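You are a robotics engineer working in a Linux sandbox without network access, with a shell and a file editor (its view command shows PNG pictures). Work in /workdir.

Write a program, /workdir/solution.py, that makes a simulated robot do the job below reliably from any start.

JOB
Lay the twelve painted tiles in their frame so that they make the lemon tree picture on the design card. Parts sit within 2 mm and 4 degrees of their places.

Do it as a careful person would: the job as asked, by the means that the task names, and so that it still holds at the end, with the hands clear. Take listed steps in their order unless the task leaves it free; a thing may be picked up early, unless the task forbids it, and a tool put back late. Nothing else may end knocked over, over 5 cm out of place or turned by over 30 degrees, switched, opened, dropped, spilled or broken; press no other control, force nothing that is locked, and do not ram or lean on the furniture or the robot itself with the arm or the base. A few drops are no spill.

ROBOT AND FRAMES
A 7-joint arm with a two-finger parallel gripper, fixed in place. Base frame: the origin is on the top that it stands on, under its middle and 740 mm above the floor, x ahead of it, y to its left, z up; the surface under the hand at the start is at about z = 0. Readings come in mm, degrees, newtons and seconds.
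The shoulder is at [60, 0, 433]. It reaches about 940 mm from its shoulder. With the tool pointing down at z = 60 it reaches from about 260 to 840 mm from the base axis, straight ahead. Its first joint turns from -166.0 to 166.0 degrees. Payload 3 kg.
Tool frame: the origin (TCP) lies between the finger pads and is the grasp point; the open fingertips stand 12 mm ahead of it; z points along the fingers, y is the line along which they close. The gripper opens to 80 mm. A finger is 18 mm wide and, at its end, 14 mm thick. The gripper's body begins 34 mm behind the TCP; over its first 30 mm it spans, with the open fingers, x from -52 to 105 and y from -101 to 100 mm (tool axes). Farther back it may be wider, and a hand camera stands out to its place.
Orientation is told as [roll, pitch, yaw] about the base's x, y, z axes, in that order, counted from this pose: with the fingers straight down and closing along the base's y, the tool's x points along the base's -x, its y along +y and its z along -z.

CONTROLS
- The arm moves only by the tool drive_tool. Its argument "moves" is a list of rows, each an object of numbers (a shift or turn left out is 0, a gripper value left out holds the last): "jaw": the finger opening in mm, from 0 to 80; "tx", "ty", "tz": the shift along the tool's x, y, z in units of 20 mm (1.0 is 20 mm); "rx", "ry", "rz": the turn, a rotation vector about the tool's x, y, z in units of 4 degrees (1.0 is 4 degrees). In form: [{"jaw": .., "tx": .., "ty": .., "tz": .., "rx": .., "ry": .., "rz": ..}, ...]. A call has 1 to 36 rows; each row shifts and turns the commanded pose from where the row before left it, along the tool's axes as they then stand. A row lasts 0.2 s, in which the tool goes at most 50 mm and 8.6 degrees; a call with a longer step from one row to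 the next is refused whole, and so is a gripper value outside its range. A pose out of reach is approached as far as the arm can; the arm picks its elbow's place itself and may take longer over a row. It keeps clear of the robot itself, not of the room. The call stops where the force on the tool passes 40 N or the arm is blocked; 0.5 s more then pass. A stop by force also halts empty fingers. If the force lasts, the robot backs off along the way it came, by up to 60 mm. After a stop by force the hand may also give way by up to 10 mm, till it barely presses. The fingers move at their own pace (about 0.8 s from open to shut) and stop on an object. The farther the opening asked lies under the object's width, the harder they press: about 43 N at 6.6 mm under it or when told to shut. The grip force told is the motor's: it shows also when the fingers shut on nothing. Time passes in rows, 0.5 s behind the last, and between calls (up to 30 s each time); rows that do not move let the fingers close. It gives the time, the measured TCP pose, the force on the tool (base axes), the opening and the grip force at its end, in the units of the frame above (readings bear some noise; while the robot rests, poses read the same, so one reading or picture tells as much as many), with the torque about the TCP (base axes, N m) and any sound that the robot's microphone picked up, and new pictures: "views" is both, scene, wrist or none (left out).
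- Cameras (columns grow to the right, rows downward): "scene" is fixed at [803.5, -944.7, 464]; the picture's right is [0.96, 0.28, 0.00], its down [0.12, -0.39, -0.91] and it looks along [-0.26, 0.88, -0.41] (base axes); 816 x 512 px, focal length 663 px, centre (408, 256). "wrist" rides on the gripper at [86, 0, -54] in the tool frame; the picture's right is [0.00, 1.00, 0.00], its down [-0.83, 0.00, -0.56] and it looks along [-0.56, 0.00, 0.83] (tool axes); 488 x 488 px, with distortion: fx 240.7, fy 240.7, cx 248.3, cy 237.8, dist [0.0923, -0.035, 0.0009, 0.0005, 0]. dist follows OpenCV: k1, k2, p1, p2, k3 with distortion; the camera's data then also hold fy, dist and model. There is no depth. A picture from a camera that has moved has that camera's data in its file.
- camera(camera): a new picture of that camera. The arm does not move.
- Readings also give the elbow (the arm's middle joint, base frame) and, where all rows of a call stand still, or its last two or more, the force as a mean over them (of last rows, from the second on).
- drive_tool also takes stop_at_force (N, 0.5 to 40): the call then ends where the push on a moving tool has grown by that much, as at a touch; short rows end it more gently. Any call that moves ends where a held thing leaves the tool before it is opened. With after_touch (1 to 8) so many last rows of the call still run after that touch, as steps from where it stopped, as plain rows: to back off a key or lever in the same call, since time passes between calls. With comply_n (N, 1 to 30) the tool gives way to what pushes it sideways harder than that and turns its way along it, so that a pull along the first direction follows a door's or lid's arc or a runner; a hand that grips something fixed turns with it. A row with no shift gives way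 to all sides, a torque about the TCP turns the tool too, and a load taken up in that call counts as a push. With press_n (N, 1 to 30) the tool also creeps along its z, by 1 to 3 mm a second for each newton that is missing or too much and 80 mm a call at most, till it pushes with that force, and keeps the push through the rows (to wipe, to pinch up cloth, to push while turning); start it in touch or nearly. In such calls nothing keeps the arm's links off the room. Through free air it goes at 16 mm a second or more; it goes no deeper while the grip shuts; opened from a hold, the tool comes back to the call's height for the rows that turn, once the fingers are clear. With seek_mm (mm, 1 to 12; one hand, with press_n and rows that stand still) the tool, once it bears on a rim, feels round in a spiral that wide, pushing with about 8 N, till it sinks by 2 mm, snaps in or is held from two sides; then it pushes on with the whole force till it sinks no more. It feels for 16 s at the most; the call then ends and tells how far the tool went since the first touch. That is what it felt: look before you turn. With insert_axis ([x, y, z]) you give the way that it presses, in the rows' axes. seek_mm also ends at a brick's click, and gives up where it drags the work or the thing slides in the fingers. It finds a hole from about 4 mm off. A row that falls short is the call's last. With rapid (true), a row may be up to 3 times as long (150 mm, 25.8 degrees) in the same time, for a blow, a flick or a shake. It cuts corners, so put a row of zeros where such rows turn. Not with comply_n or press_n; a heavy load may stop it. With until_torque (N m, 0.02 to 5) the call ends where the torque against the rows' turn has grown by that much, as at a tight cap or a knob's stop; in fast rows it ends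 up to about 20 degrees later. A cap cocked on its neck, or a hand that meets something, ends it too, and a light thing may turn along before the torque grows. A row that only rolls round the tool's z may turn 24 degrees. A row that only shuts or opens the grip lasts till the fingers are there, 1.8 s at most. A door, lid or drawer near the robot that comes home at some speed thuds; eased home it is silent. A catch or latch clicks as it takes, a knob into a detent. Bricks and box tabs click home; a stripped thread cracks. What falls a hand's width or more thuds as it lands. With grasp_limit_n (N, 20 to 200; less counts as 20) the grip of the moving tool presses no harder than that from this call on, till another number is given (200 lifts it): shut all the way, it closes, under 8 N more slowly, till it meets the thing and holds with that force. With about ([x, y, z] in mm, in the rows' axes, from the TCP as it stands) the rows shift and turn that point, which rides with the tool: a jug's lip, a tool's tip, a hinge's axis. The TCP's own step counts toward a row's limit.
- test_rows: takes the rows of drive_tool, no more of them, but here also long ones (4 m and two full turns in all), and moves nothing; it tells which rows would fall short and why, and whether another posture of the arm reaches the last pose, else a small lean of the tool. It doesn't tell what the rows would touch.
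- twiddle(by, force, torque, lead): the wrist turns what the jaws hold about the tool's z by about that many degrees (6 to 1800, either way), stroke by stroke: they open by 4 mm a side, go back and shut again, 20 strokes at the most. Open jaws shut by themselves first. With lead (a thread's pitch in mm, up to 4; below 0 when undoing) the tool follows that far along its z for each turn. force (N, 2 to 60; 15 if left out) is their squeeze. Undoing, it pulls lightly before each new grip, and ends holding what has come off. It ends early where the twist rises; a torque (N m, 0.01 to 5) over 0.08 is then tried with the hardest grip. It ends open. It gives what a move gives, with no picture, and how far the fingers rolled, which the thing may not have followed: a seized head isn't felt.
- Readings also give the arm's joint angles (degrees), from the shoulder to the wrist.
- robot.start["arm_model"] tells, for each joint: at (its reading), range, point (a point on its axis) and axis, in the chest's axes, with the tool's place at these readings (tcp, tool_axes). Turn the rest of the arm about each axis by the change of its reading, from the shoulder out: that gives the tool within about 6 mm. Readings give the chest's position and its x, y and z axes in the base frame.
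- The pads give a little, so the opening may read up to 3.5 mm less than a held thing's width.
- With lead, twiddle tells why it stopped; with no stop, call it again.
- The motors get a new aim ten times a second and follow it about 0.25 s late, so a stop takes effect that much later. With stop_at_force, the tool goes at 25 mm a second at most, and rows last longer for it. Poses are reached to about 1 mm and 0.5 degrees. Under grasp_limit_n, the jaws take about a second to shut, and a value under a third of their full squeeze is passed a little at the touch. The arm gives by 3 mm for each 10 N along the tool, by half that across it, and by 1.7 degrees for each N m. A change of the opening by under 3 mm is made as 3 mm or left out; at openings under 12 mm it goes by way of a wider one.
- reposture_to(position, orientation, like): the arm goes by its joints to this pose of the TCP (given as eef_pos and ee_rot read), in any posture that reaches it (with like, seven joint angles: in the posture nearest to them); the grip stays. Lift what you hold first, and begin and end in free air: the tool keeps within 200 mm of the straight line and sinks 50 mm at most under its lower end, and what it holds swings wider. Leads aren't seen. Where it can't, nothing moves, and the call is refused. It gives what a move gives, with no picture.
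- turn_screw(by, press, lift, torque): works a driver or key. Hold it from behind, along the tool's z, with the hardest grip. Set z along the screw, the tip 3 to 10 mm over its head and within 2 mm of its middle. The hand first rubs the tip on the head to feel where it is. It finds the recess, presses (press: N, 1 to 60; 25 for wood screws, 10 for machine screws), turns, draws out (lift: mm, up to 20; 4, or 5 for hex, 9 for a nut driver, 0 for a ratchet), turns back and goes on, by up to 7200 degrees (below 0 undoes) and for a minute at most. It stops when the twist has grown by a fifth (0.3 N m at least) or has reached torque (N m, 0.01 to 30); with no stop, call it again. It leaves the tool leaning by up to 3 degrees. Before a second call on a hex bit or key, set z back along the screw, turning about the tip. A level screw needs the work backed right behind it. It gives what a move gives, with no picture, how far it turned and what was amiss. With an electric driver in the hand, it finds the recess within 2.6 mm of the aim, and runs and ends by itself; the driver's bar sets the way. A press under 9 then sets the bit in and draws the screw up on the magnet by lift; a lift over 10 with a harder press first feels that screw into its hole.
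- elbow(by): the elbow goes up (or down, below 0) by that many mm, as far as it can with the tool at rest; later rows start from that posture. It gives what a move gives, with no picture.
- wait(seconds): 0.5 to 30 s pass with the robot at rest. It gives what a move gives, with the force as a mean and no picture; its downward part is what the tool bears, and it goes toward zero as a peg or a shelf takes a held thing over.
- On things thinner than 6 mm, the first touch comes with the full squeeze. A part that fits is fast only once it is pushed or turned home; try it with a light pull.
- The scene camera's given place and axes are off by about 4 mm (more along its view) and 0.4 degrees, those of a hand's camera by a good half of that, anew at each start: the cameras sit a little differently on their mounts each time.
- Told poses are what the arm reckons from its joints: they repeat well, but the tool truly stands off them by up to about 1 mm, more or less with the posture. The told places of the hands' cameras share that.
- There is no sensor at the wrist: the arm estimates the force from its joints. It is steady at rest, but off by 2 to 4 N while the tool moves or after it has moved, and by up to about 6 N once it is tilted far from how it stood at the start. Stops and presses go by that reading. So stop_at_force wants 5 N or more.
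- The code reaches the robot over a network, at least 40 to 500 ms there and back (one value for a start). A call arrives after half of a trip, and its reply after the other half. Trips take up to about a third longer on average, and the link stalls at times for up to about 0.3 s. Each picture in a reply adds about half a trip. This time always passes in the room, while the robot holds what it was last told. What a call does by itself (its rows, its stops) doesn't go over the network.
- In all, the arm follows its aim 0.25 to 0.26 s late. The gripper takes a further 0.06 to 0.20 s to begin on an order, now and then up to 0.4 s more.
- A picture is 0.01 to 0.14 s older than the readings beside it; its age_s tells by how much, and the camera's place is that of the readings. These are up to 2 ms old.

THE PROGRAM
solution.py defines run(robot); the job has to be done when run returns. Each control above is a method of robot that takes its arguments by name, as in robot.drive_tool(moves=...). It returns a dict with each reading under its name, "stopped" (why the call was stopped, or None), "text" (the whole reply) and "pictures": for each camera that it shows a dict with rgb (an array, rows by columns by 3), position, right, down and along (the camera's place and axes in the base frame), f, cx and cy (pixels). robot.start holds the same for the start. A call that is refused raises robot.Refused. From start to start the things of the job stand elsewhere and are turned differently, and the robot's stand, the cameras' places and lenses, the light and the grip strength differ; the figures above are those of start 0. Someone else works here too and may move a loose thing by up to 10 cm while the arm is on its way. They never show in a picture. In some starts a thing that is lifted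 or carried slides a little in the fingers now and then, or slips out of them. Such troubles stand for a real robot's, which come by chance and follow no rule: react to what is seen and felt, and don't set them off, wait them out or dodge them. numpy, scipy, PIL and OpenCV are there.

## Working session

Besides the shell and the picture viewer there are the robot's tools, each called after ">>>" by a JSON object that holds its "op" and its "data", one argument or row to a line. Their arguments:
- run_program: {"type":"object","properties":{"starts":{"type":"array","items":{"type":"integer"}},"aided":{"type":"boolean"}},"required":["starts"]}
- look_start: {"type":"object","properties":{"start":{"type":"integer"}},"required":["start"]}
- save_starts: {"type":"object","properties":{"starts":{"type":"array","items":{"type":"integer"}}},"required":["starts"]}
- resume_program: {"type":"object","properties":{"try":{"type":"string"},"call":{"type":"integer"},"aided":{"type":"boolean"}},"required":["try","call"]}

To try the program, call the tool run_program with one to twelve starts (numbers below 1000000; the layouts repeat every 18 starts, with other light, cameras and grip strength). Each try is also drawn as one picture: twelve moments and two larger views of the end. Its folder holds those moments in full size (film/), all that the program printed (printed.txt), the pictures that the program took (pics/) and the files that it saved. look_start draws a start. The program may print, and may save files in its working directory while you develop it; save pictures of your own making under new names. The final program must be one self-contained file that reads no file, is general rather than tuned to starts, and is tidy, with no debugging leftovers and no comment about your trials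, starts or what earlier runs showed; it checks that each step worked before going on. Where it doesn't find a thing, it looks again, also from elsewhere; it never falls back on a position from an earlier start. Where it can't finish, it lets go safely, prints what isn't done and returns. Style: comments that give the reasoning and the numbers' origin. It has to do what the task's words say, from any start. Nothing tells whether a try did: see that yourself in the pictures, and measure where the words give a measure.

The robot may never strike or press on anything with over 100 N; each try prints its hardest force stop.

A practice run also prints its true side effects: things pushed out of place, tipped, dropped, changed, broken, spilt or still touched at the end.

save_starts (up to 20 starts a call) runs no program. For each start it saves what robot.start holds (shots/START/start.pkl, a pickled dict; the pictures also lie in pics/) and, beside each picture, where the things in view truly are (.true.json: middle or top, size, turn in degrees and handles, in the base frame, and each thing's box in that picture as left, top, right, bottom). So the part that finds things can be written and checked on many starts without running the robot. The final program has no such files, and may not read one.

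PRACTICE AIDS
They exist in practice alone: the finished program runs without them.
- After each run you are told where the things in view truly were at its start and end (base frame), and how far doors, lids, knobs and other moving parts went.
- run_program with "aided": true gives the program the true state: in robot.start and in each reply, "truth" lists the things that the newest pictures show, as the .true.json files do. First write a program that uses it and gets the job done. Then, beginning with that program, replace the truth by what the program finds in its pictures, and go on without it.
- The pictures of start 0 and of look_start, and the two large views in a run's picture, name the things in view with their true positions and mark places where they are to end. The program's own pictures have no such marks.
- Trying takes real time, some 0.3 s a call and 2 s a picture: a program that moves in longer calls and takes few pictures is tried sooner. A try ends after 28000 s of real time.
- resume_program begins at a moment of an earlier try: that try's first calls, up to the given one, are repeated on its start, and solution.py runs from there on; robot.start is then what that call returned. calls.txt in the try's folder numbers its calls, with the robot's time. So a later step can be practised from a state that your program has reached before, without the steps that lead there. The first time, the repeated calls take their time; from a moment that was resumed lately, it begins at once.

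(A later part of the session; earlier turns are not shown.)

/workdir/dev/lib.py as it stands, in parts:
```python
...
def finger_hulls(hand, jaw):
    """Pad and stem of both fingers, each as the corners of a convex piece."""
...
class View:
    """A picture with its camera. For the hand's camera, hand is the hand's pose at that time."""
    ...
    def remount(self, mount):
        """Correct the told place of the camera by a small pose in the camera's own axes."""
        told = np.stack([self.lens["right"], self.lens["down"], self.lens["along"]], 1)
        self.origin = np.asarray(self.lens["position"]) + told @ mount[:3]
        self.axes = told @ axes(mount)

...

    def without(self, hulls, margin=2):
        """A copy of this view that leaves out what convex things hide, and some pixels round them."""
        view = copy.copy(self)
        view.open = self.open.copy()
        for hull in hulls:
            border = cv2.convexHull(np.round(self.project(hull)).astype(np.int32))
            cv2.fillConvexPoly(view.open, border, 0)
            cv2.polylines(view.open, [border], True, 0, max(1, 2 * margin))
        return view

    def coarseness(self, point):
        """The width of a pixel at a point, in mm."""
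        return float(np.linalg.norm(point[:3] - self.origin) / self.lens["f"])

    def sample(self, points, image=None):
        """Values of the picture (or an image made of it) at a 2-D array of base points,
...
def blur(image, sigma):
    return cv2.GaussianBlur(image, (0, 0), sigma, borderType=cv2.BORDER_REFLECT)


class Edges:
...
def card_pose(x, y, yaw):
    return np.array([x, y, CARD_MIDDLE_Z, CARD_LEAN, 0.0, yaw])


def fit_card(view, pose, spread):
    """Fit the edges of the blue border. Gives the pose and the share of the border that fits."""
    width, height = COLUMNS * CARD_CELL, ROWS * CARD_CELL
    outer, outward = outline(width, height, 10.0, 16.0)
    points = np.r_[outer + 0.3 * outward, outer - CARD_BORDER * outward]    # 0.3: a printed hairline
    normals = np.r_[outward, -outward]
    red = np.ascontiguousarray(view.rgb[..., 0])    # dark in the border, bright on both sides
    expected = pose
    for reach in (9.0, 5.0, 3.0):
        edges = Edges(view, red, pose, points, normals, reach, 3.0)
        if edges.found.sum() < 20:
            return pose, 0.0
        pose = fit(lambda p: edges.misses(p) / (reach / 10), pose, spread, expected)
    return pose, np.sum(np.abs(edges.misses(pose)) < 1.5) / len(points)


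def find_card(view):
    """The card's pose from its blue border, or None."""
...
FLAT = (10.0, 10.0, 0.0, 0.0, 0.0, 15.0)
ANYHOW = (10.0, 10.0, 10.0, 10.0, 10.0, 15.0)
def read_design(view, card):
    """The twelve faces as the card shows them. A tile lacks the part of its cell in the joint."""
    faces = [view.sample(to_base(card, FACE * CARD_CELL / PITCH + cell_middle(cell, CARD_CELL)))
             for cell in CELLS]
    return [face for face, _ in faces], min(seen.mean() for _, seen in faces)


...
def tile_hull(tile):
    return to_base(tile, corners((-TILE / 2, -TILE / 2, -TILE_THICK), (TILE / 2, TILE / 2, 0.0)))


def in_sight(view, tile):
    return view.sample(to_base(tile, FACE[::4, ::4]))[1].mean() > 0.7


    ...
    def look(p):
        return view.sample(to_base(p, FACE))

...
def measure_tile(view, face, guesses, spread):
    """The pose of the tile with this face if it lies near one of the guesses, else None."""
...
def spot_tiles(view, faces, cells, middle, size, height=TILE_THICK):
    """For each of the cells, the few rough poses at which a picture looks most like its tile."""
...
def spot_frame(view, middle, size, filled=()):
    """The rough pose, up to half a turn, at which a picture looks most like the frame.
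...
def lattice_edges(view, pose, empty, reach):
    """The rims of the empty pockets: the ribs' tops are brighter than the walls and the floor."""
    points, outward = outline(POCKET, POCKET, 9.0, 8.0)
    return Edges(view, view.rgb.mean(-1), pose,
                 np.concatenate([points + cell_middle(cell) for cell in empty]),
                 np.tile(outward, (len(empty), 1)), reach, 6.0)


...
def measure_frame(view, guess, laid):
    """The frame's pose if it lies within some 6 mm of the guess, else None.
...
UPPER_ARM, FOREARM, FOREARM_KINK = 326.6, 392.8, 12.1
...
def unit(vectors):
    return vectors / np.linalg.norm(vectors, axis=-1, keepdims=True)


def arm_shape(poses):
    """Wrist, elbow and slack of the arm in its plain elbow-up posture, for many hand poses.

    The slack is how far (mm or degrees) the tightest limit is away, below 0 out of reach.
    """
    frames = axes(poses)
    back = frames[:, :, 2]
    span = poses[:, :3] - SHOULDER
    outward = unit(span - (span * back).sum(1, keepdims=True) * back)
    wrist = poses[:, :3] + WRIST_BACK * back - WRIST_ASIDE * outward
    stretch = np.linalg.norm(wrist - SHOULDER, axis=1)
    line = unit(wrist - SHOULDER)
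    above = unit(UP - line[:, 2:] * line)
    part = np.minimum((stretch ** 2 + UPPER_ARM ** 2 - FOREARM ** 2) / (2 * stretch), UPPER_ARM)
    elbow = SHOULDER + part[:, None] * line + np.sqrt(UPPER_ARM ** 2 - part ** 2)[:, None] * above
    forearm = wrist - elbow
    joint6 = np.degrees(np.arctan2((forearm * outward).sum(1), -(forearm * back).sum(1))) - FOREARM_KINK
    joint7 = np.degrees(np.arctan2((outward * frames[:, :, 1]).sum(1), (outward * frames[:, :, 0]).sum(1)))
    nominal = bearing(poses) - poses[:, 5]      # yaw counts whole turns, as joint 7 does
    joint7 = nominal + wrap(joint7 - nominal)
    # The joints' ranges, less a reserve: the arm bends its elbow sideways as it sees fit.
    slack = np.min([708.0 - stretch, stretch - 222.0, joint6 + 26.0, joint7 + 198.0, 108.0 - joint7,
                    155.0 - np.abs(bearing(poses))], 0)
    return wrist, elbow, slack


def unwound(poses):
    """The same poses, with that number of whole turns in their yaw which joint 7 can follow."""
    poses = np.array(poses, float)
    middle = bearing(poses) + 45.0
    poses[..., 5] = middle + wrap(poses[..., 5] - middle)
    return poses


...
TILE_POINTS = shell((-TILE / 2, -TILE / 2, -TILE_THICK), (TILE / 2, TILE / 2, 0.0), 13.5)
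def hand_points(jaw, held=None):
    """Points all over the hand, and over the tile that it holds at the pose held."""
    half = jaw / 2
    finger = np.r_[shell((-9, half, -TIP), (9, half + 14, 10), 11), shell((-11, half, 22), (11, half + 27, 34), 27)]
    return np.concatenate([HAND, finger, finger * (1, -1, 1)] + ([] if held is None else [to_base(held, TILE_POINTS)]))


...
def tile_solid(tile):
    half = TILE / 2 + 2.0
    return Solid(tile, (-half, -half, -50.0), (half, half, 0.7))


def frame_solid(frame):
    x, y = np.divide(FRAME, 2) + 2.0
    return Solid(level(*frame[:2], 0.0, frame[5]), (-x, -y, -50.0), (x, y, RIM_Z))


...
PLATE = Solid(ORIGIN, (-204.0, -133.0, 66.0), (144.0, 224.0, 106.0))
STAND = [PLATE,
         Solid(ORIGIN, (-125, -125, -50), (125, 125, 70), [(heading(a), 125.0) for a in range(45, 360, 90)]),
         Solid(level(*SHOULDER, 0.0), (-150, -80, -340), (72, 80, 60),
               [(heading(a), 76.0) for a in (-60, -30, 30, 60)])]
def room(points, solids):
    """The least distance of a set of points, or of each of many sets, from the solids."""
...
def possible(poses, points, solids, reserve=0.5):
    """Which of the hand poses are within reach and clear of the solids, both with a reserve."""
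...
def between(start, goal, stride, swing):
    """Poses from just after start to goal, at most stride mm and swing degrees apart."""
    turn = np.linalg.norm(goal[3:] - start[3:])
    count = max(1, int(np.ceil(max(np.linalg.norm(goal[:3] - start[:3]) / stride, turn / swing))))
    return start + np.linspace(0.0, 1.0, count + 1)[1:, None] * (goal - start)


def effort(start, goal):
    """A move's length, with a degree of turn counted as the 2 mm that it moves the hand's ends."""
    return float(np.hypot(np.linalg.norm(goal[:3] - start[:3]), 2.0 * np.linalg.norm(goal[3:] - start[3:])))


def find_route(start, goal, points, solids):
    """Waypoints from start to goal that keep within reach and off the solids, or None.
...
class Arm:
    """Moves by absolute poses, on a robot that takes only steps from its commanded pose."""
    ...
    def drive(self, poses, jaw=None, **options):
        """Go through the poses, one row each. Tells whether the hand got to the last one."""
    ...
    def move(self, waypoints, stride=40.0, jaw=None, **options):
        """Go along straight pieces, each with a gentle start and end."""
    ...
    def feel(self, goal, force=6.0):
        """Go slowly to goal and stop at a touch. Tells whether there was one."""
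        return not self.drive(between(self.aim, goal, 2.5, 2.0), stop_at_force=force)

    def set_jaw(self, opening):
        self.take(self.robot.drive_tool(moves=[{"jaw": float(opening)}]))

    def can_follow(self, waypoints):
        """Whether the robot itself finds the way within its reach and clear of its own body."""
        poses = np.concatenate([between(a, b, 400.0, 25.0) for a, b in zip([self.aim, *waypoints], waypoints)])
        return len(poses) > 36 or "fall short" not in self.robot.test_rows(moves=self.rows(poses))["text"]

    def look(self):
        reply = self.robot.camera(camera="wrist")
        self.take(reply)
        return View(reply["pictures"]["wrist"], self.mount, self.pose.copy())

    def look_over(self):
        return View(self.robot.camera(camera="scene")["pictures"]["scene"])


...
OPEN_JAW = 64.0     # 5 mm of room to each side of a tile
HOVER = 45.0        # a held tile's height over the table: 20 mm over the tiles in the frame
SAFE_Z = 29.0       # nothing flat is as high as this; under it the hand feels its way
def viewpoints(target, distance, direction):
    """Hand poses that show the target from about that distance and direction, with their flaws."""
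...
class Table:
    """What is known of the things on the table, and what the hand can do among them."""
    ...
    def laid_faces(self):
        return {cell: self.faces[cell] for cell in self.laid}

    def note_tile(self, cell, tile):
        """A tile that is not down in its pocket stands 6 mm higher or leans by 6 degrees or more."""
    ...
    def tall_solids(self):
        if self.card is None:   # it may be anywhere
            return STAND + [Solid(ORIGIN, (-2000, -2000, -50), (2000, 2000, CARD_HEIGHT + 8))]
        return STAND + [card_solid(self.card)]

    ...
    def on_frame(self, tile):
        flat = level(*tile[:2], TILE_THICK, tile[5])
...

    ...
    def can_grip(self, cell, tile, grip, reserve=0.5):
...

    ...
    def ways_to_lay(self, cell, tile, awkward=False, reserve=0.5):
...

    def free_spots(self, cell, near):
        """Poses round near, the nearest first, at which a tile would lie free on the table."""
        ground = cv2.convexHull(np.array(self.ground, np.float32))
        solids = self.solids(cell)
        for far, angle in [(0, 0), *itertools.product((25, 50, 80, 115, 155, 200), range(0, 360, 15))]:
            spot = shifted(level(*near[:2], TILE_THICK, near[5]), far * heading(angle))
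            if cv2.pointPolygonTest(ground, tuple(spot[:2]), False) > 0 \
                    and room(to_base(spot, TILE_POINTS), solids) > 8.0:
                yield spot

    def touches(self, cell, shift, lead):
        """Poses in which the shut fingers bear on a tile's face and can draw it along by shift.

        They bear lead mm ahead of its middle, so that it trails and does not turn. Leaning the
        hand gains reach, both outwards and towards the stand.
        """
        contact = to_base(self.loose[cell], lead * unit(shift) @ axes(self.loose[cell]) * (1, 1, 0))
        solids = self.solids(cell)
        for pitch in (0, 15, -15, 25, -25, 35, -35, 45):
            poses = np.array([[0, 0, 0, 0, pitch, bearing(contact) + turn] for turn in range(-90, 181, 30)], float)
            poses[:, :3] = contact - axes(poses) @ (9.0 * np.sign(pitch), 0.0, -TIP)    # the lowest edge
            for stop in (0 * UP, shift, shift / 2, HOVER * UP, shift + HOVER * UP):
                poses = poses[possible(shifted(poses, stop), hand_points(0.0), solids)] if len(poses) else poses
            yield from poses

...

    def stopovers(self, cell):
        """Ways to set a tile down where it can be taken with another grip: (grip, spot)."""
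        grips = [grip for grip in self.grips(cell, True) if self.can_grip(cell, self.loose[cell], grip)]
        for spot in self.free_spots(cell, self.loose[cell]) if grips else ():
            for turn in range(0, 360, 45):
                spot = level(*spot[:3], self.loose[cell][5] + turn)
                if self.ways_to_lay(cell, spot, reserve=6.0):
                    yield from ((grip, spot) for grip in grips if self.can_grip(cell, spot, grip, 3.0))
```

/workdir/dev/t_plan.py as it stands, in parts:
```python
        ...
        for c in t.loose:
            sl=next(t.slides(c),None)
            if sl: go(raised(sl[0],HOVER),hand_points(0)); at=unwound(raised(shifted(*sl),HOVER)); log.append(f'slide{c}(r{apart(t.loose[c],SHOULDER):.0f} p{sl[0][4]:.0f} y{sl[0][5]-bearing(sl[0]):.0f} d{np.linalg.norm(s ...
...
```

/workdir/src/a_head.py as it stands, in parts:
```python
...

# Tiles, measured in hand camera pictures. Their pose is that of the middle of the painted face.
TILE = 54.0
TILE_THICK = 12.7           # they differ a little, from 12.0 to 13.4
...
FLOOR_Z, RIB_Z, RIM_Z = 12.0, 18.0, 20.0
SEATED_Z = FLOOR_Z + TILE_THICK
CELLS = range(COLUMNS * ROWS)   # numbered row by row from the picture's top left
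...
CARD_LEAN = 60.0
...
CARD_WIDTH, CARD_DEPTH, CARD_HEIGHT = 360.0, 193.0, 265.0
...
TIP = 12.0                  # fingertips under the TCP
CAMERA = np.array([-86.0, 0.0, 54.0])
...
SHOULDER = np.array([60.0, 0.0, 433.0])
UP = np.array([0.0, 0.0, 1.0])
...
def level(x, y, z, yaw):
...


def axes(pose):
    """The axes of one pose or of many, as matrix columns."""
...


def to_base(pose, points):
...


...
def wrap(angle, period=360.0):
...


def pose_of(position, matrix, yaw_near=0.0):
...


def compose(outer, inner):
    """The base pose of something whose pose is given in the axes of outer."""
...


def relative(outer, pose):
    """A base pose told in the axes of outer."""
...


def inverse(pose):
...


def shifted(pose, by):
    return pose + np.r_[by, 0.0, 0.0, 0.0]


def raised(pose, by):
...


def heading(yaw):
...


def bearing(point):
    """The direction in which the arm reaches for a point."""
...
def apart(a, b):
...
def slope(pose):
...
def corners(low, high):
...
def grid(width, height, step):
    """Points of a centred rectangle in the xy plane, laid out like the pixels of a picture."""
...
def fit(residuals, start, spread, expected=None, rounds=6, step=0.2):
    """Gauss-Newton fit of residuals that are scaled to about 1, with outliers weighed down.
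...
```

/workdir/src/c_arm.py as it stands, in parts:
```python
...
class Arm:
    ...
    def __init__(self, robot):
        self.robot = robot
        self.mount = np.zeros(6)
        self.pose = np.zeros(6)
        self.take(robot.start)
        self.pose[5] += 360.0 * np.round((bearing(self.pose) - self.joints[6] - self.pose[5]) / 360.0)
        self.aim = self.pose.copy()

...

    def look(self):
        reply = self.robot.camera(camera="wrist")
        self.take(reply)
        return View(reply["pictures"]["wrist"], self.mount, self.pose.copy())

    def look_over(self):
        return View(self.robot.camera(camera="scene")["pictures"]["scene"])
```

View /workdir/dev/t.png

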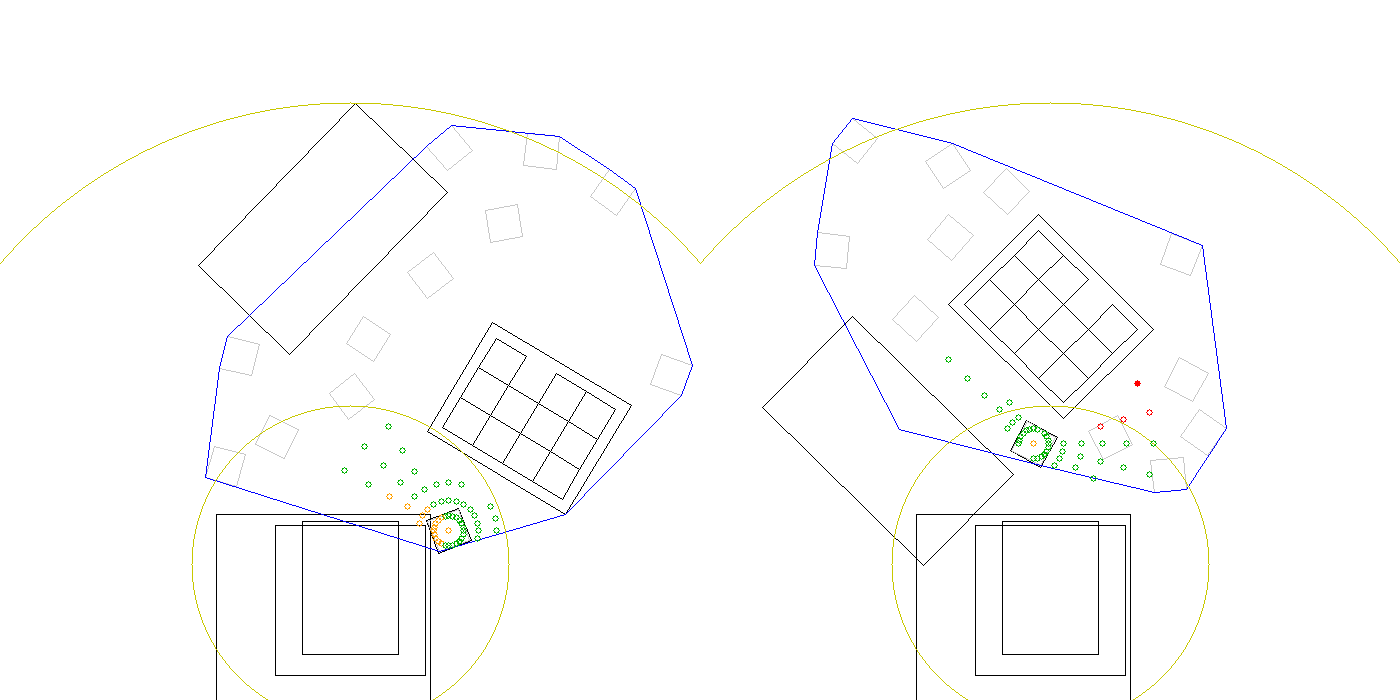

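```bash
cd /workdir && python3 - <<'EOF'
s=open('src/d_plan.py').read()
s=s.replace("(25, 50, 80, 115, 155, 200)","(25, 50, 80, 115, 155, 200, 250, 310)")
old=s[s.index('    def touches('):s.index('    def stopovers(')]
new='''    def touches(self, cell, tile, shift):
        """Poses in which the shut fingers bear on a tile's face and can draw it along by shift.

        They bear 13 mm ahead of its middle, so that it trails and does not turn. Leaning the
        hand gains reach, both outwards and towards the stand.
        """
        contact = to_base(tile, 13.0 * unit(shift) @ axes(tile) * (1, 1, 0))
        points, solids = hand_points(0.0), self.solids(cell)
        for pitch in (0, 15, -15, 25, -25, 35, -35, 45):
            poses = np.array([[0, 0, 0, 0, pitch, bearing(contact) + turn] for turn in range(-90, 181, 30)], float)
            poses[:, :3] = contact - axes(poses) @ (9.0 * np.sign(pitch), 0.0, -TIP)    # the lowest edge
            for stop in (0 * UP, shift, shift / 3, shift * 2 / 3, HOVER * UP, shift + HOVER * UP):
                if len(poses):
                    poses = poses[possible(shifted(poses, stop), points, solids)]
            # Joint 7 must not have to pass its end on the way.
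            yield from (pose for pose in unwound(poses) if arm_shape(shifted(pose, shift)[None])[2][0] > 0)

    def slides(self, cell, tile, stages=1):
        """Ways to draw a tile over the table to where it can be taken: (hand pose, shift).

        With two stages, these are the first halves of ways round a corner.
        """
        solids = self.solids(cell)
        wanted = min(3.0, room(to_base(tile, TILE_POINTS), solids) - 0.3)
        spots = [spot for spot in self.free_spots(cell, tile) if apart(tile, spot) > 1.0]
        for spot in spots if stages == 1 else spots[::-3]:
            way = np.array([to_base(pose, TILE_POINTS) for pose in between(tile, spot, 8.0, 90.0)])
            if room(way, solids).min() < wanted:
                continue
            if self.ways_to_lay(cell, spot, reserve=6.0) if stages == 1 else next(self.slides(cell, spot), None):
                shift = (spot[:3] - tile[:3]) * (1, 1, 0)
                yield from ((touch, shift) for touch in self.touches(cell, tile, shift))

'''
s=s.replace(old,new)
open('src/d_plan.py','w').write(s)
s=open('src/c_arm.py').read()
s=s.replace("part = np.minimum((stretch ** 2 + UPPER_ARM ** 2 - FOREARM ** 2) / (2 * stretch), UPPER_ARM)","part = np.clip((stretch ** 2 + UPPER_ARM ** 2 - FOREARM ** 2) / (2 * stretch), -UPPER_ARM, UPPER_ARM)")
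s=s.replace('''    return pose + np.r_[by''','''    return pose + np.r_[by''')
open('src/c_arm.py','w').write(s)
EOF
cat > src/e_job.py <<'EOF'
# ---------------------------------------------------------------------------------------------
# The job
# ---------------------------------------------------------------------------------------------

class Trouble(Exception):
    """A step did not go as planned, so what is known of the table may be out of date."""


class Job:
    def __init__(self, robot):
        self.arm = Arm(robot)
        self.table = Table()
        self.scene = View(robot.start["pictures"]["scene"])
        self.card_in_scene = None
        self.calibrated = False
        self.held = None        # (cell, the tile's pose in the hand's axes)
        self.attempts = collections.Counter()

    # Moving and looking

    def go(self, goal, jaw=None, then=()):
        """Bring the hand to goal round the obstacles, if it can then go on through the poses then.

        If it cannot, nothing moves and the answer is False.
        """
        goal = unwound(goal)
        points = hand_points(max(self.arm.jaw, jaw or 0.0), self.held and self.held[1])
        route = find_route(self.arm.aim, goal, points, self.table.solids(self.held and self.held[0]))
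        if route is None or not self.arm.can_follow(route + [unwound(pose) for pose in then]):
            return False
        if not self.arm.move(route, 30.0 if self.held else 45.0, jaw):
            raise Trouble("a move was stopped")
        return True

    def seen_past(self, view):
        """The view without what the fingers, the stand's plate and the card hide."""
        hulls = [PLATE.corners] + ([] if view.hand is None else finger_hulls(view.hand, self.arm.jaw))
        return view.without(hulls + ([] if self.table.card is None else [card_hull(self.table.card)]))

    def look_at(self, target, distance, direction=-UP, yaw=None):
        """A picture of the target from the best place within reach, or None if there is none."""
        poses, flaws = viewpoints(target[:3], distance, direction)
        good = possible(poses, hand_points(80.0), self.table.solids(), 15.0)
        costs = flaws + [0.3 * effort(self.arm.aim, pose) if yaw is None else 4.0 * abs(pose[5] - yaw)
                         for pose in poses]
        for pose in poses[good][np.argsort(costs[good])]:
            sight_line = np.linspace(to_base(pose, CAMERA), target[:3], 12)[:-2]
            if room(sight_line, STAND if self.table.card is None else self.table.tall_solids()) > 5.0 \
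                    and self.go(pose, 80.0):
                return self.arm.look()
        return None

    # Finding the things

    def read_card(self):
        """Find the card and read the twelve faces off it from close by."""
        table = self.table
        table.card = self.card_in_scene = find_card(self.scene)
        if table.card is None:
            self.search_card()
        for distance, down in ((275.0, 1.0), (330.0, 1.4), (400.0, 0.7)):
            view = self.look_at(table.card, distance, unit(heading(table.card[5] + 90.0) - down * UP))
            view = view and view.without(finger_hulls(view.hand, self.arm.jaw))
            card = view and find_card(view)
            if card is not None:
                card, share = fit_card(view, card, (30, 30, 30, 3, 3, 10))
                faces, seen = read_design(view, card)
                table.card = card_pose(*card[:2], card[5])
                if share > 0.6 and seen > 0.98:
                    table.faces = faces
                    return
        self.scene = self.arm.look_over()
        raise Trouble("the card could not be read")

    def search_card(self):
        """Look round from above the card's height, with both cameras."""
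        if self.arm.pose[2] < CARD_HEIGHT + 75.0:
            self.arm.move([raised(self.arm.aim, CARD_HEIGHT + 75.0 - self.arm.pose[2])], 10.0, stop_at_force=8.0)
        for turn, yaw in itertools.product((0, 50, -50, 100, -100), (0, 90, 180, -90)):
            if self.go(level(*(SHOULDER + 420.0 * heading(turn))[:2], CARD_HEIGHT + 110.0, turn + yaw), 80.0):
                self.scene = self.arm.look_over()
                self.card_in_scene = find_card(self.scene)
                self.table.card = find_card(self.arm.look()) if self.card_in_scene is None else self.card_in_scene
                if self.table.card is not None:
                    return
        raise Trouble("no card was found")

    def watch_card(self):
        """The card is the one tall thing in the arm's way, so follow it if someone has moved it."""
        self.scene = self.arm.look_over()
        before = self.card_in_scene
        if before is not None and fit_card(self.scene, before, (1, 1, 1, 0, 0, 0.3))[1] > 0.4:
            return
        now = find_card(self.scene)
        if now is not None and (before is None or apart(now, before) > 20.0):
            if before is not None:
                self.table.card = self.table.card + (now - before) * (1, 1, 0, 0, 0, 1)
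            self.card_in_scene = now

    def find_frame(self, view):
        """Measure the frame where it was, or else wherever the picture shows it."""
        table = self.table
        frame = None if table.frame is None else measure_frame(view, table.frame, table.laid_faces())
        if frame is None:
            guess, score = spot_frame(view, view.middle_on_table(), 900.0, table.laid)
            if score > 0.2:
                frame = measure_frame(view, self.upright(guess), table.laid_faces())
        if frame is not None:
            table.frame = frame
        return frame is not None

    def upright(self, frame):
        """The frame has no top or bottom. The picture is laid with its top on the card's side."""
        before = self.table.card if self.table.frame is None else self.table.frame
        return level(*frame[:3], before[5] + wrap(frame[5] - before[5], 180.0))

    def calibrate(self):
        """Find the error of the hand camera's told place, from the frame seen in three turns."""
        table = self.table
        views, frames = [], []
        for yaw in sorted(bearing(table.frame) + np.array([-50.0, 45.0, 140.0]), key=lambda y: abs(y - self.arm.pose[5])):
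            view = self.look_at(table.frame, 210.0, yaw=yaw)
            view = view and self.seen_past(view)
            if view is None or not self.find_frame(view):
                raise Trouble("the frame was not where it had been")
            views.append(view)
            frames.append(table.frame)
        edges = [lattice_edges(view, frame, CELLS, 1.2) for view, frame in zip(views, frames)]

        def misses(x):
            for view in views:
                view.remount(x[6:])
            return np.concatenate([edge.misses(x[:6]) for edge in edges]) / 0.3

        # The mount is said to be off by about 2 mm and 0.25 degrees.
        x = fit(misses, np.r_[level(*table.frame[:2], RIB_Z, table.frame[5]), np.zeros(6)],
                (10, 10, 0, 0, 0, 5, 5, 5, 5, 1, 1, 1), rounds=15, step=0.05)
        if np.percentile(np.abs(misses(x)), 80) > 3.0:
            raise Trouble("the views of the frame disagree")
        table.frame, self.arm.mount, self.calibrated = x[:6], x[6:], True

    def note_tiles(self, view):
        """Check the known tiles that a picture from high up shows, and look for the others."""
        table = self.table
        for cell, tile in [(cell, table.seat(cell)) for cell in table.laid] + list(table.loose.items()):
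            if in_sight(view, tile) and view.coarseness(tile) < 2.4:
                now = measure_tile(view, table.faces[cell], [tile], FLAT)
                if now is None or apart(now, tile) > 4.0:
                    table.laid.discard(cell)
                    table.loose.pop(cell, None)
        missing = self.missing()
        spots = spot_tiles(view, table.faces, missing, view.middle_on_table(), 900.0) if missing else {}
        for cell, guesses in spots.items():
            tile = measure_tile(view, table.faces[cell], guesses, FLAT)
            if tile is not None:
                table.loose[cell] = tile
                table.ground += list(tile_hull(tile)[:, :2])
        return [cell for cell in spots if cell in table.loose]

    def missing(self):
        return [cell for cell in CELLS if cell not in self.table.laid and cell not in self.table.loose]

    def inspect(self, cell):
        """Look closely at a tile that may not be lying flat on the table."""
        table = self.table
        rough = table.loose[cell]
        view = self.look_at(raised(rough, 10.0), 140.0)
        if view is not None:
            view = self.seen_past(view)
            height = SEATED_Z + 3.0 if table.on_frame(rough) else TILE_THICK
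            guesses = spot_tiles(view, table.faces, [cell], rough, 200.0, height)[cell]
            tile = measure_tile(view, table.faces[cell], guesses, ANYHOW)
            if tile is not None:
                table.note_tile(cell, tile)

    def take_stock(self, target):
        """Look the table over from high up, first at target, till frame and tiles are found."""
        table = self.table
        places = grid(1800.0, 1800.0, 30.0) + SHOULDER * (1, 1, 0)
        reach = np.linalg.norm(places[..., :2] - SHOULDER[:2], axis=-1)
        unseen = (reach > 100.0) & (reach < 900.0)
        frame_seen, hints, found = False, None, []
        for _ in range(14):
            view = self.look_at(level(*target[:2], 0.0, 0.0), 380.0)
            unseen &= np.linalg.norm(places - (*target[:2], 0.0), axis=-1) > 70.0
            if view is not None:
                view = self.seen_past(view)
                frame_seen = self.find_frame(view) or frame_seen
                found += self.note_tiles(view)
                # Only a place with a whole tile's room of picture round it counts as seen.
                clear = cv2.erode(view.sample(places)[1].astype(np.uint8), np.ones((3, 3), np.uint8)) > 0
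                unseen &= ~(clear & (np.linalg.norm(places - view.origin, axis=-1) < 520.0))
            if frame_seen and not self.missing():
                break
            # Next comes the unseen place that is nearest to the frame or that the scene camera hints at.
            hints = self.scene_hints() if hints is None else hints
            middle = target if table.frame is None else table.frame
            promise = np.exp(-np.sum((places - middle[:3]) ** 2, -1) / 300.0 ** 2)
            for cell in self.missing() + ["frame"] * (not frame_seen):
                for rank, hint in enumerate(hints.get(cell, ())):
                    promise += 30.0 / 3 ** rank * np.exp(-np.sum((places - hint[:3]) ** 2, -1) / 40.0 ** 2)
            promise = blur(promise * unseen, 4.0) * unseen
            if promise.max() < 0.01:
                break
            target = places[np.unravel_index(promise.argmax(), promise.shape)]
        if not frame_seen:
            raise Trouble("the frame was not found")
        table.ground += list(frame_solid(table.frame).corners[:, :2]) + [table.card[:2]]
        for cell in set(found) & set(table.loose):
            others = [tile_solid(tile) for other, tile in table.loose.items() if other != cell]
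            if table.on_frame(table.loose[cell]) or room(to_base(table.loose[cell], TILE_POINTS), others) < -4.0:
                self.inspect(cell)

    def scene_hints(self):
        """Where the scene camera seems to show the frame and the missing tiles."""
        self.scene = self.arm.look_over()
        view = self.seen_past(self.scene)
        frame = spot_frame(view, SHOULDER + (300.0, 0.0, 0.0), 1800.0, self.table.laid)[0]
        missing = self.missing()
        return {"frame": [frame], **(spot_tiles(view, self.table.faces, missing, frame, 1200.0) if missing else {})}

    # Handling the tiles

    def take(self, cell, grip):
        """From over a tile: look at it once more and grip it. False if the plan no longer fits."""
        arm, table = self.arm, self.table
        expected = table.loose.pop(cell)
        flat = slope(expected) == 0.0 and expected[2] < TILE_THICK + 1.0
        tile = measure_tile(self.seen_past(arm.look()), table.faces[cell], [expected], FLAT if flat else ANYHOW)
        if tile is None:
            raise Trouble(f"tile {cell + 1} is not where it was")
        table.loose[cell] = tile
        if not table.can_grip(cell, tile, grip):
            return False
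        goal = unwound(compose(tile, grip))
        above = compose(goal, level(0.0, 0.0, SAFE_Z - (grip[2] - TIP + TILE_THICK), 0.0))
        if not arm.move([above], 15.0) or arm.feel(goal) and arm.pose[2] > goal[2] + 1.0:
            raise Trouble(f"the fingers met something beside tile {cell + 1}")
        arm.set_jaw(0.0)
        if abs(arm.jaw - (TILE - 1.2)) > 2.0:   # the pads give by 1.2 mm
            raise Trouble(f"the grip on tile {cell + 1} failed")
        self.held = cell, inverse(grip)
        if not arm.move([level(*above[:2], goal[2] + HOVER, goal[5]) if flat else raised(goal, HOVER)], 15.0):
            raise Trouble(f"tile {cell + 1} did not come up")
        return True

    def let_go(self):
        """Open the fingers just enough, so that they push nothing aside, and draw up."""
        self.arm.set_jaw(TILE + 6.0)
        self.held = None
        self.arm.move([raised(self.arm.aim, 25.0)], 12.0)

    def put_in(self, cell, grip):
        """Carry the held tile to its pocket, let it in, and see whether it lies there."""
        arm, table = self.arm, self.table
        for _ in range(5):
            hover = table.hover(cell, grip)
            if hover is None or not self.go(hover):
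                raise Trouble(f"the pocket of tile {cell + 1} is out of reach")
            view = arm.look()
            tile = measure_tile(view, table.faces[cell], [compose(view.hand, self.held[1])], ANYHOW)
            if tile is None:
                raise Trouble(f"tile {cell + 1} is not in the fingers as it should be")
            held = relative(view.hand, tile)
            if slope(held) < 2.0:   # no more than the error of measuring it
                held[3:5] = 0.0
            self.held = cell, held
            before = table.frame
            if not self.find_frame(self.seen_past(view).without([tile_hull(tile)])):
                raise Trouble("the frame is not where it was")
            if apart(before, table.frame) > 10.0 or abs(before[5] - table.frame[5]) > 4.0:
                continue
            seat = table.seat(cell)
            goal = unwound(compose(level(*seat[:3], seat[5]), inverse(held)))
            if not arm.move([raised(goal, SAFE_Z - FLOOR_Z)], 15.0):
                raise Trouble("a move was stopped")
            arm.feel(raised(goal, -2.0))
            print(f"  tile {cell + 1} held {np.round(held, 1)} stops {FLOOR_Z + arm.pose[2] - goal[2]:.1f} off {np.round(relative(goal, arm.pose), 1)} grip {grip[2]:.1f}")
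            if FLOOR_Z + arm.pose[2] - goal[2] < RIB_Z - 0.8:
                break
            arm.move([raised(arm.aim, 20.0)], 10.0)
        else:
            raise Trouble(f"tile {cell + 1} does not go into its pocket")
        del table.loose[cell]
        self.let_go()
        arm.move([hover], 25.0)
        self.check_seat(cell)

    def check_seat(self, cell):
        table = self.table
        tile = measure_tile(self.seen_past(self.arm.look()), table.faces[cell], [table.seat(cell)], ANYHOW)
        if tile is None:
            raise Trouble(f"tile {cell + 1} is not in its pocket")
        print(f"  tile {cell + 1} lies {np.round(relative(table.seat(cell), tile), 1)}")
        table.note_tile(cell, tile)

    def put_down(self, spot):
        """Set the held tile down at a free spot. False if the hand cannot get there."""
        cell, held = self.held
        goal = unwound(compose(spot, inverse(held)))
        if not self.go(raised(goal, HOVER), then=[goal]):
            return False
        self.arm.move([raised(goal, SAFE_Z + 5.0)], 15.0)
        self.arm.feel(raised(goal, -4.0))
        self.table.loose[cell] = spot
        self.let_go()
        return True

    def slide(self, cell, touch, shift):
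        """From over a tile: press on it with the shut fingers and draw it along."""
        arm, table = self.arm, self.table
        tile = table.loose.pop(cell)
        arm.move([raised(touch, SAFE_Z - TILE_THICK)], 15.0)
        if not arm.feel(raised(touch, -6.0)) or abs(arm.pose[2] - touch[2]) > 3.5:
            raise Trouble(f"the fingers did not come down on tile {cell + 1}")
        pressed = raised(arm.pose, -2.0)    # the arm gives by 3 mm for 10 N, so this is about 7 N
        if not (arm.drive([pressed]) and arm.move([shifted(pressed, shift)], 10.0)):
            raise Trouble(f"tile {cell + 1} would not slide")
        arm.move([raised(arm.aim, HOVER)], 15.0)
        table.loose[cell] = shifted(tile, shift)

    # Choosing what to do

    def lay_one(self, cells, awkward):
        """Lay that one of the tiles which is quickest and safest to lay. False if none can be."""
        table = self.table
        plans = []
        for cell in cells:
            for grip in table.ways_to_lay(cell, table.loose[cell], awkward):
                pick, tried = unwound(compose(table.loose[cell], grip)), self.attempts[cell, grip[5]]
                cost = effort(self.arm.aim, pick) + effort(pick, table.hover(cell, grip))
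                # A deeper grip is worth a detour, and so is one that has not failed before.
                if tried < 3:
                    plans.append((cost + 80.0 * grip[2] + 20.0 * np.hypot(*grip[:2]) + 300.0 * tried, cell, grip))
        for _, cell, grip in sorted(plans, key=lambda plan: plan[0]):
            tile = table.loose[cell]
            if self.go(compose(tile, raised(grip, HOVER)), OPEN_JAW, then=[compose(tile, grip)]):
                self.attempts[cell, grip[5]] += 1
                if self.take(cell, grip):
                    self.put_in(cell, grip)
                return True
        return False

    def nudge_one(self, cells):
        """Draw a tile that has an edge on a rib into its pocket. False if there is none."""
        table = self.table
        for cell in cells:
            tile, seat = table.loose[cell], table.seat(cell)
            if apart(tile, seat) > 20.0 or abs(wrap(tile[5] - seat[5])) > 10.0 or self.attempts[cell, "nudge"] > 2:
                continue
            # It leans into the pocket, so downhill is the way, and its face has moved that way already.
            lean = axes(tile)[:, 2] * (1, 1, 0)
            shift = (seat[:3] - tile[:3]) * (1, 1, 0) + TILE_THICK * lean + 1.5 * unit(lean + 1e-6)
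            for touch in table.touches(cell, tile, shift):
                if self.go(raised(touch, HOVER), 0.0, then=[touch]):
                    self.attempts[cell, "nudge"] += 1
                    self.slide(cell, touch, shift)
                    self.inspect(cell)
                    return True
        return False

    def slide_one(self, stages):
        """Draw a tile that cannot be taken where it lies to a better place. False if none can be."""
        table = self.table
        for cell in sorted(table.loose, key=lambda cell: apart(table.loose[cell], table.frame)):
            if table.on_frame(table.loose[cell]) or self.attempts[cell, "slide"] > 4:
                continue
            for touch, shift in itertools.islice(table.slides(cell, table.loose[cell], stages), 40):
                if self.go(raised(touch, HOVER), 0.0, then=[touch, shifted(touch, shift)]):
                    self.attempts[cell, "slide"] += 1
                    print(f"  slide tile {cell + 1} {np.round(touch)} by {np.round(shift)}")
                    self.slide(cell, touch, shift)
                    return True
        return False

    def regrip_one(self):
        """Set a tile down elsewhere if no grip serves both to take it and to lay it."""
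        table = self.table
        for cell in [cell for cell in table.loose if self.attempts[cell, "regrip"] < 3]:
            for grip, spot in itertools.islice(table.stopovers(cell), 10):
                tile = table.loose[cell]
                if self.go(compose(tile, raised(grip, HOVER)), OPEN_JAW, then=[compose(tile, grip)]):
                    self.attempts[cell, "regrip"] += 1
                    if self.take(cell, grip) and not self.put_down(spot):
                        raise Trouble(f"tile {cell + 1} could not be set down")
                    return True
        return False

    def step(self):
        """Do the next thing that brings the picture on. False if there is nothing more to do."""
        table = self.table
        # A tile that lies on the frame is in the way of the others.
        astray = [cell for cell, tile in table.loose.items() if table.on_frame(tile)]
        return (self.nudge_one(astray) or self.lay_one(astray, True) or self.lay_one(table.loose, False)
                or self.slide_one(1) or self.regrip_one() or self.slide_one(2) or self.lay_one(table.loose, True))

    def recover(self):
        """Leave the hand empty and clear of the table, whatever has happened."""
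        arm, table = self.arm, self.table
        if self.held:
            cell = self.held[0]
            table.loose.pop(cell, None)
            arm.set_jaw(0.0)
            if arm.jaw < TILE - 8.0:
                self.held = None
        if arm.pose[2] < TIP + HOVER:
            arm.move([raised(arm.aim, TIP + HOVER + 5.0 - arm.pose[2])], 12.0)
        if self.held:
            grip = inverse(self.held[1])
            spots = table.free_spots(cell, compose(arm.pose, self.held[1]))
            try:
                any(table.can_grip(cell, spot, grip, 3.0) and self.put_down(spot) for spot in spots)
            except Trouble:
                pass
        if self.held:   # there is no better place than right under the hand
            arm.feel(raised(arm.aim, TIP - arm.pose[2]))
            self.let_go()

    def prepare(self):
        table = self.table
        if table.faces is None:
            self.read_card()
        if table.frame is None:
            guess = spot_frame(self.seen_past(self.scene), SHOULDER + (300.0, 0.0, 0.0), 1800.0)[0]
            self.take_stock(guess)
        if not self.calibrated:
            self.calibrate()

    def work(self):
        """Lay tiles until a last look from above shows them all, or nothing more can be done."""
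        table = self.table
        doubt = None    # where things may have changed since they were last seen
        for _ in range(25):
            try:
                if doubt is not None and table.frame is not None:
                    self.watch_card()
                    self.take_stock(doubt)
                self.prepare()
                while self.step():
                    self.watch_card()
                self.take_stock(table.frame)
                if len(table.laid) == len(CELLS) or not self.step():
                    return
                doubt = table.frame
            except Trouble as trouble:
                print(f"Looking again: {trouble}.")
                doubt = self.arm.pose
                self.recover()


def run(robot):
    job = Job(robot)
    job.work()
    left = [cell + 1 for cell in CELLS if cell not in job.table.laid]
    print(f"Not done: tiles {left} (counted row by row) are not in their places." if left
          else "Done: all twelve tiles lie in the frame as on the card.")
EOF
python3 - <<'EOF'
s=open('/workdir/src/b_vision.py').read()
s=s.replace('''    def without(self''','''    def middle_on_table(self):
        """A point of the table round which a picture from above shows the most."""
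        ray = self.ray((self.lens["cx"], self.lens["cy"] - 60.0))
        return self.origin - ray * self.origin[2] / min(ray[2], -0.5)

    def without(self''')
s=s.replace('''def fit_card(''','''def card_hull(card):
    """The corners of the card and of its prop's foot."""
    front, run = -card[2] / np.tan(np.radians(CARD_LEAN)), CARD_HEIGHT / np.tan(np.radians(CARD_LEAN))
    return to_base(level(*card[:2], 0.0, card[5]),
                   [(side * CARD_WIDTH / 2, front + y, z) for side in (-1, 1)
                    for y, z in ((0.0, 0.0), (run, CARD_HEIGHT), (run, 0.0))])


def fit_card(''')
open('/workdir/src/b_vision.py','w').write(s)
EOF
cat > build.sh <<'EOF'
#!/bin/sh
cd /workdir
cat src/a_head.py src/b_vision.py src/c_arm.py src/d_plan.py src/e_job.py > dev/lib.py
if [ "$1" = dbg ]; then cat dev/lib.py src/z_debug.py > solution.py; else cp dev/lib.py solution.py; fi
python3 -m pyflakes dev/lib.py 2>/dev/null; python3 -c "import ast;ast.parse(open('/workdir/solution.py').read())"
EOF
chmod +x build.sh
cat > src/z_debug.py <<'EOF'


import pickle, time as _time, traceback
np.set_printoptions(precision=1, suppress=True, linewidth=200)
_state = dict(t=0.0, n=0)
_take = Arm.take
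def _take2(self, reply):
    _take(self, reply); _state["t"] = reply["time"]; _state["reply"] = reply
    if reply.get("stopped") and "as much as was asked" not in reply["stopped"]: print("    STOP", reply["stopped"], self.pose, reply["ft_force"])
Arm.take = _take2
_look = Arm.look
def _look2(self):
    v = _look(self); _state["n"] += 1
    pickle.dump(dict(pic=v.lens, hand=v.hand, mount=self.mount, jaw=self.jaw, table=_state["job"].table.__dict__, held=_state["job"].held), open(f"v{_state['n']:03d}.pkl", "wb"))
    print(f"    [{_state['t']:.0f}s] look {_state['n']} at", self.pose, "q", np.round(self.joints).astype(int))
    return v
Arm.look = _look2
_cf = Arm.can_follow
def _cf2(self, w):
    r = _cf(self, w)
    if not r: print("    REFUSED", np.array(w))
    return r
Arm.can_follow = _cf2
def _wrap(cls, name, show=lambda s: ""):
    f = getattr(cls, name)
    def g(self, *a, **k):
        r = f(self, *a, **k); print(f"  [{_state['t']:.0f}s] {name}", [x for x in a if isinstance(x, int)], r, show(self)); return r
    setattr(cls, name, g)
_wrap(Job, "read_card", lambda s: s.table.card)
_wrap(Job, "calibrate", lambda s: (np.round(s.arm.mount, 2).tolist(), s.table.frame))
_wrap(Job, "note_tiles", lambda s: s.missing())
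_wrap(Job, "find_frame", lambda s: s.table.frame)
_wrap(Job, "inspect", lambda s: s.table.laid)
_wrap(Job, "take", lambda s: (s.arm.jaw, s.table.loose.get(s.held[0]) if s.held else None))
_init = Job.__init__
def _init2(self, robot):
    _state["job"] = self; _init(self, robot)
Job.__init__ = _init2
EOF
./build.sh dbg; sed -i 's/next(t.slides(c),None)/next(t.slides(c,t.loose[c]),None) or next(t.slides(c,t.loose[c],2),None)/' dev/t_plan.py; python3 dev/t_plan.py 7 12
```

```text
7 7.9s card flaw 151 [528. -29. 300.  -9. -22.  58.] frame flaw 88 0d 5d 6d 11d 8d 2d 10s [route 2 0.1s z66] [route 2 0.1s z66] 4s [route 2 0.2s z66] [route 3 0.3s z66] 7s slide1(r173 p35 y0 d310) 1s [route 3 0.1s z70] slide3(r265 p0 y-90 d50) [route 2 0.1s z66] 3s [route 2 0.1s z72] slide9(r245 p15 y-61 d80) [route 2 0.1s z72] [route 2 0.1s z66] 9s
12 8.8s card flaw 152 [341. 179. 300.  -9. -22. 148.] frame flaw 88 10d 5d 1d 11d 3d 2d 4s slide0(r468 p0 y-90 d25) 0s slide6(r233 p15 y-91 d80) 6s [route 2 0.2s z72] slide7(r247 p15 y-91 d80) 7s slide8(r778 p15 y120 d25) 8d slide9(r203 p25 y-30 d250) [route 2 0.1s z72] slide9(r253 p15 y-91 d80) 9s
```

>>> {"op": "run_program", "data": {
  "starts": [0]
}}

```text
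start 0: the program crashed; ended at 4 s after 3 calls; force stops 0; side effects: none; picture: runs/007_start0/film.png
truly, at the start (base frame, mm): tile frame middle [534.0, -112.0, 10.0], turned 46.0 degrees; painted tile middle [809.0, -359.0, 6.0], turned 31.0 degrees; painted tile middle [260.0, -29.0, 6.0], turned -82.0 degrees; painted tile middle [839.0, -259.0, 6.0], turned 136.0 degrees; painted tile middle [536.0, 153.0, 6.0], turned -55.0 degrees; painted tile middle [584.0, -339.0, 6.0], turned 32.0 degrees; painted tile middle [671.0, -369.0, 6.0], turned -134.0 degrees; painted tile middle [339.0, -91.0, 6.0], turned 50.0 degrees; painted tile middle [291.0, 140.0, 6.0], turned 22.0 degrees; painted tile middle [739.0, -212.0, 7.0], turned 89.0 degrees; painted tile middle [386.0, 29.0, 7.0], turned -78.0 degrees; painted tile middle [500.0, -427.0, 7.0], turned -124.0 degrees; painted tile middle [412.0, 132.0, 7.0], turned 131.0 degrees; design card middle [763.0, 46.0, 133.0], turned -41.0 degrees
truly, at the end (base frame, mm): tile frame middle [534.0, -112.0, 10.0], turned 46.0 degrees; painted tile middle [809.0, -359.0, 6.0], turned 31.0 degrees; painted tile middle [260.0, -29.0, 6.0], turned -82.0 degrees; painted tile middle [839.0, -259.0, 6.0], turned 136.0 degrees; painted tile middle [536.0, 153.0, 6.0], turned -55.0 degrees; painted tile middle [584.0, -339.0, 6.0], turned 32.0 degrees; painted tile middle [671.0, -369.0, 6.0], turned -134.0 degrees; painted tile middle [339.0, -91.0, 6.0], turned 50.0 degrees; painted tile middle [291.0, 140.0, 6.0], turned 22.0 degrees; painted tile middle [739.0, -212.0, 7.0], turned 89.0 degrees; painted tile middle [386.0, 29.0, 7.0], turned -78.0 degrees; painted tile middle [500.0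, -427.0, 7.0], turned -124.0 degrees; painted tile middle [412.0, 132.0, 7.0], turned 131.0 degrees; design card middle [763.0, 46.0, 133.0], turned -41.0 degrees
Traceback (most recent call last):
  File "solution.py", line 1492, in run
    job.work()
    ~~~~~~~~^^
  File "solution.py", line 1477, in work
    self.prepare()
    ~~~~~~~~~~~~^^
  File "solution.py", line 1461, in prepare
    self.read_card()
    ~~~~~~~~~~~~~~^^
  File "solution.py", line 1522, in g
    r = f(self, *a, **k); print(f"  [{_state['t']:.0f}s] {name}", [x for x in a if isinstance(x, int)], r, show(self)); return r
  File "solution.py", line 1101, in read_card
    view = self.look_at(table.card, distance, unit(heading(table.card[5] + 90.0) - down * UP))
  File "solution.py", line 1089, in look_at
    return self.arm.look()
           ~~~~~~~~~~~~~^^
  File "solution.py", line 1508, in _look2
    v = _look(self); _state["n"] += 1
  File "solution.py", line 874, in look
    self.take(reply)
    ~~~~~~~~~^^^^^^^
  File "solution.py", line 1503, in _take2
    _take(self, reply); _state["t"] = reply["time"]; _state["reply"] = reply
    ~~~~~^^^^^^^^^^^^^
  File "solution.py", line 816, in take
    roll, pitch, yaw = reply["ee_rot"]
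                       ~~~~~^^^^^^^^^^
KeyError: 'ee_rot'
```

```bash
cd /workdir && python3 - <<'EOF'
s=open('src/c_arm.py').read()
old=s[s.index('    def look(self):'):s.index('    def look_over(self):')]
new='''    def look(self):
        picture = self.robot.camera(camera="wrist")["pictures"]["wrist"]
        # The camera's told place is steadier than the hand's last reading. So the hand's pose is
        # reckoned from it, by the mean of how the two have stood to each other.
        camera = np.stack([picture["right"], picture["down"], picture["along"]], 1)
        self.hand_from_camera.append(camera.T @ np.c_[axes(self.pose), self.pose[:3] - picture["position"]])
        hand = camera @ np.mean(self.hand_from_camera, 0)
        return View(picture, self.mount, pose_of(picture["position"] + hand[:, 3], hand[:, :3], self.pose[5]))

'''
s=s.replace(old,new)
s=s.replace('''        self.mount = np.zeros(6)
''','''        self.mount = np.zeros(6)
        self.hand_from_camera = []
''')
open('src/c_arm.py','w').write(s)
EOF
./build.sh dbg
```

```text
(no output)
```

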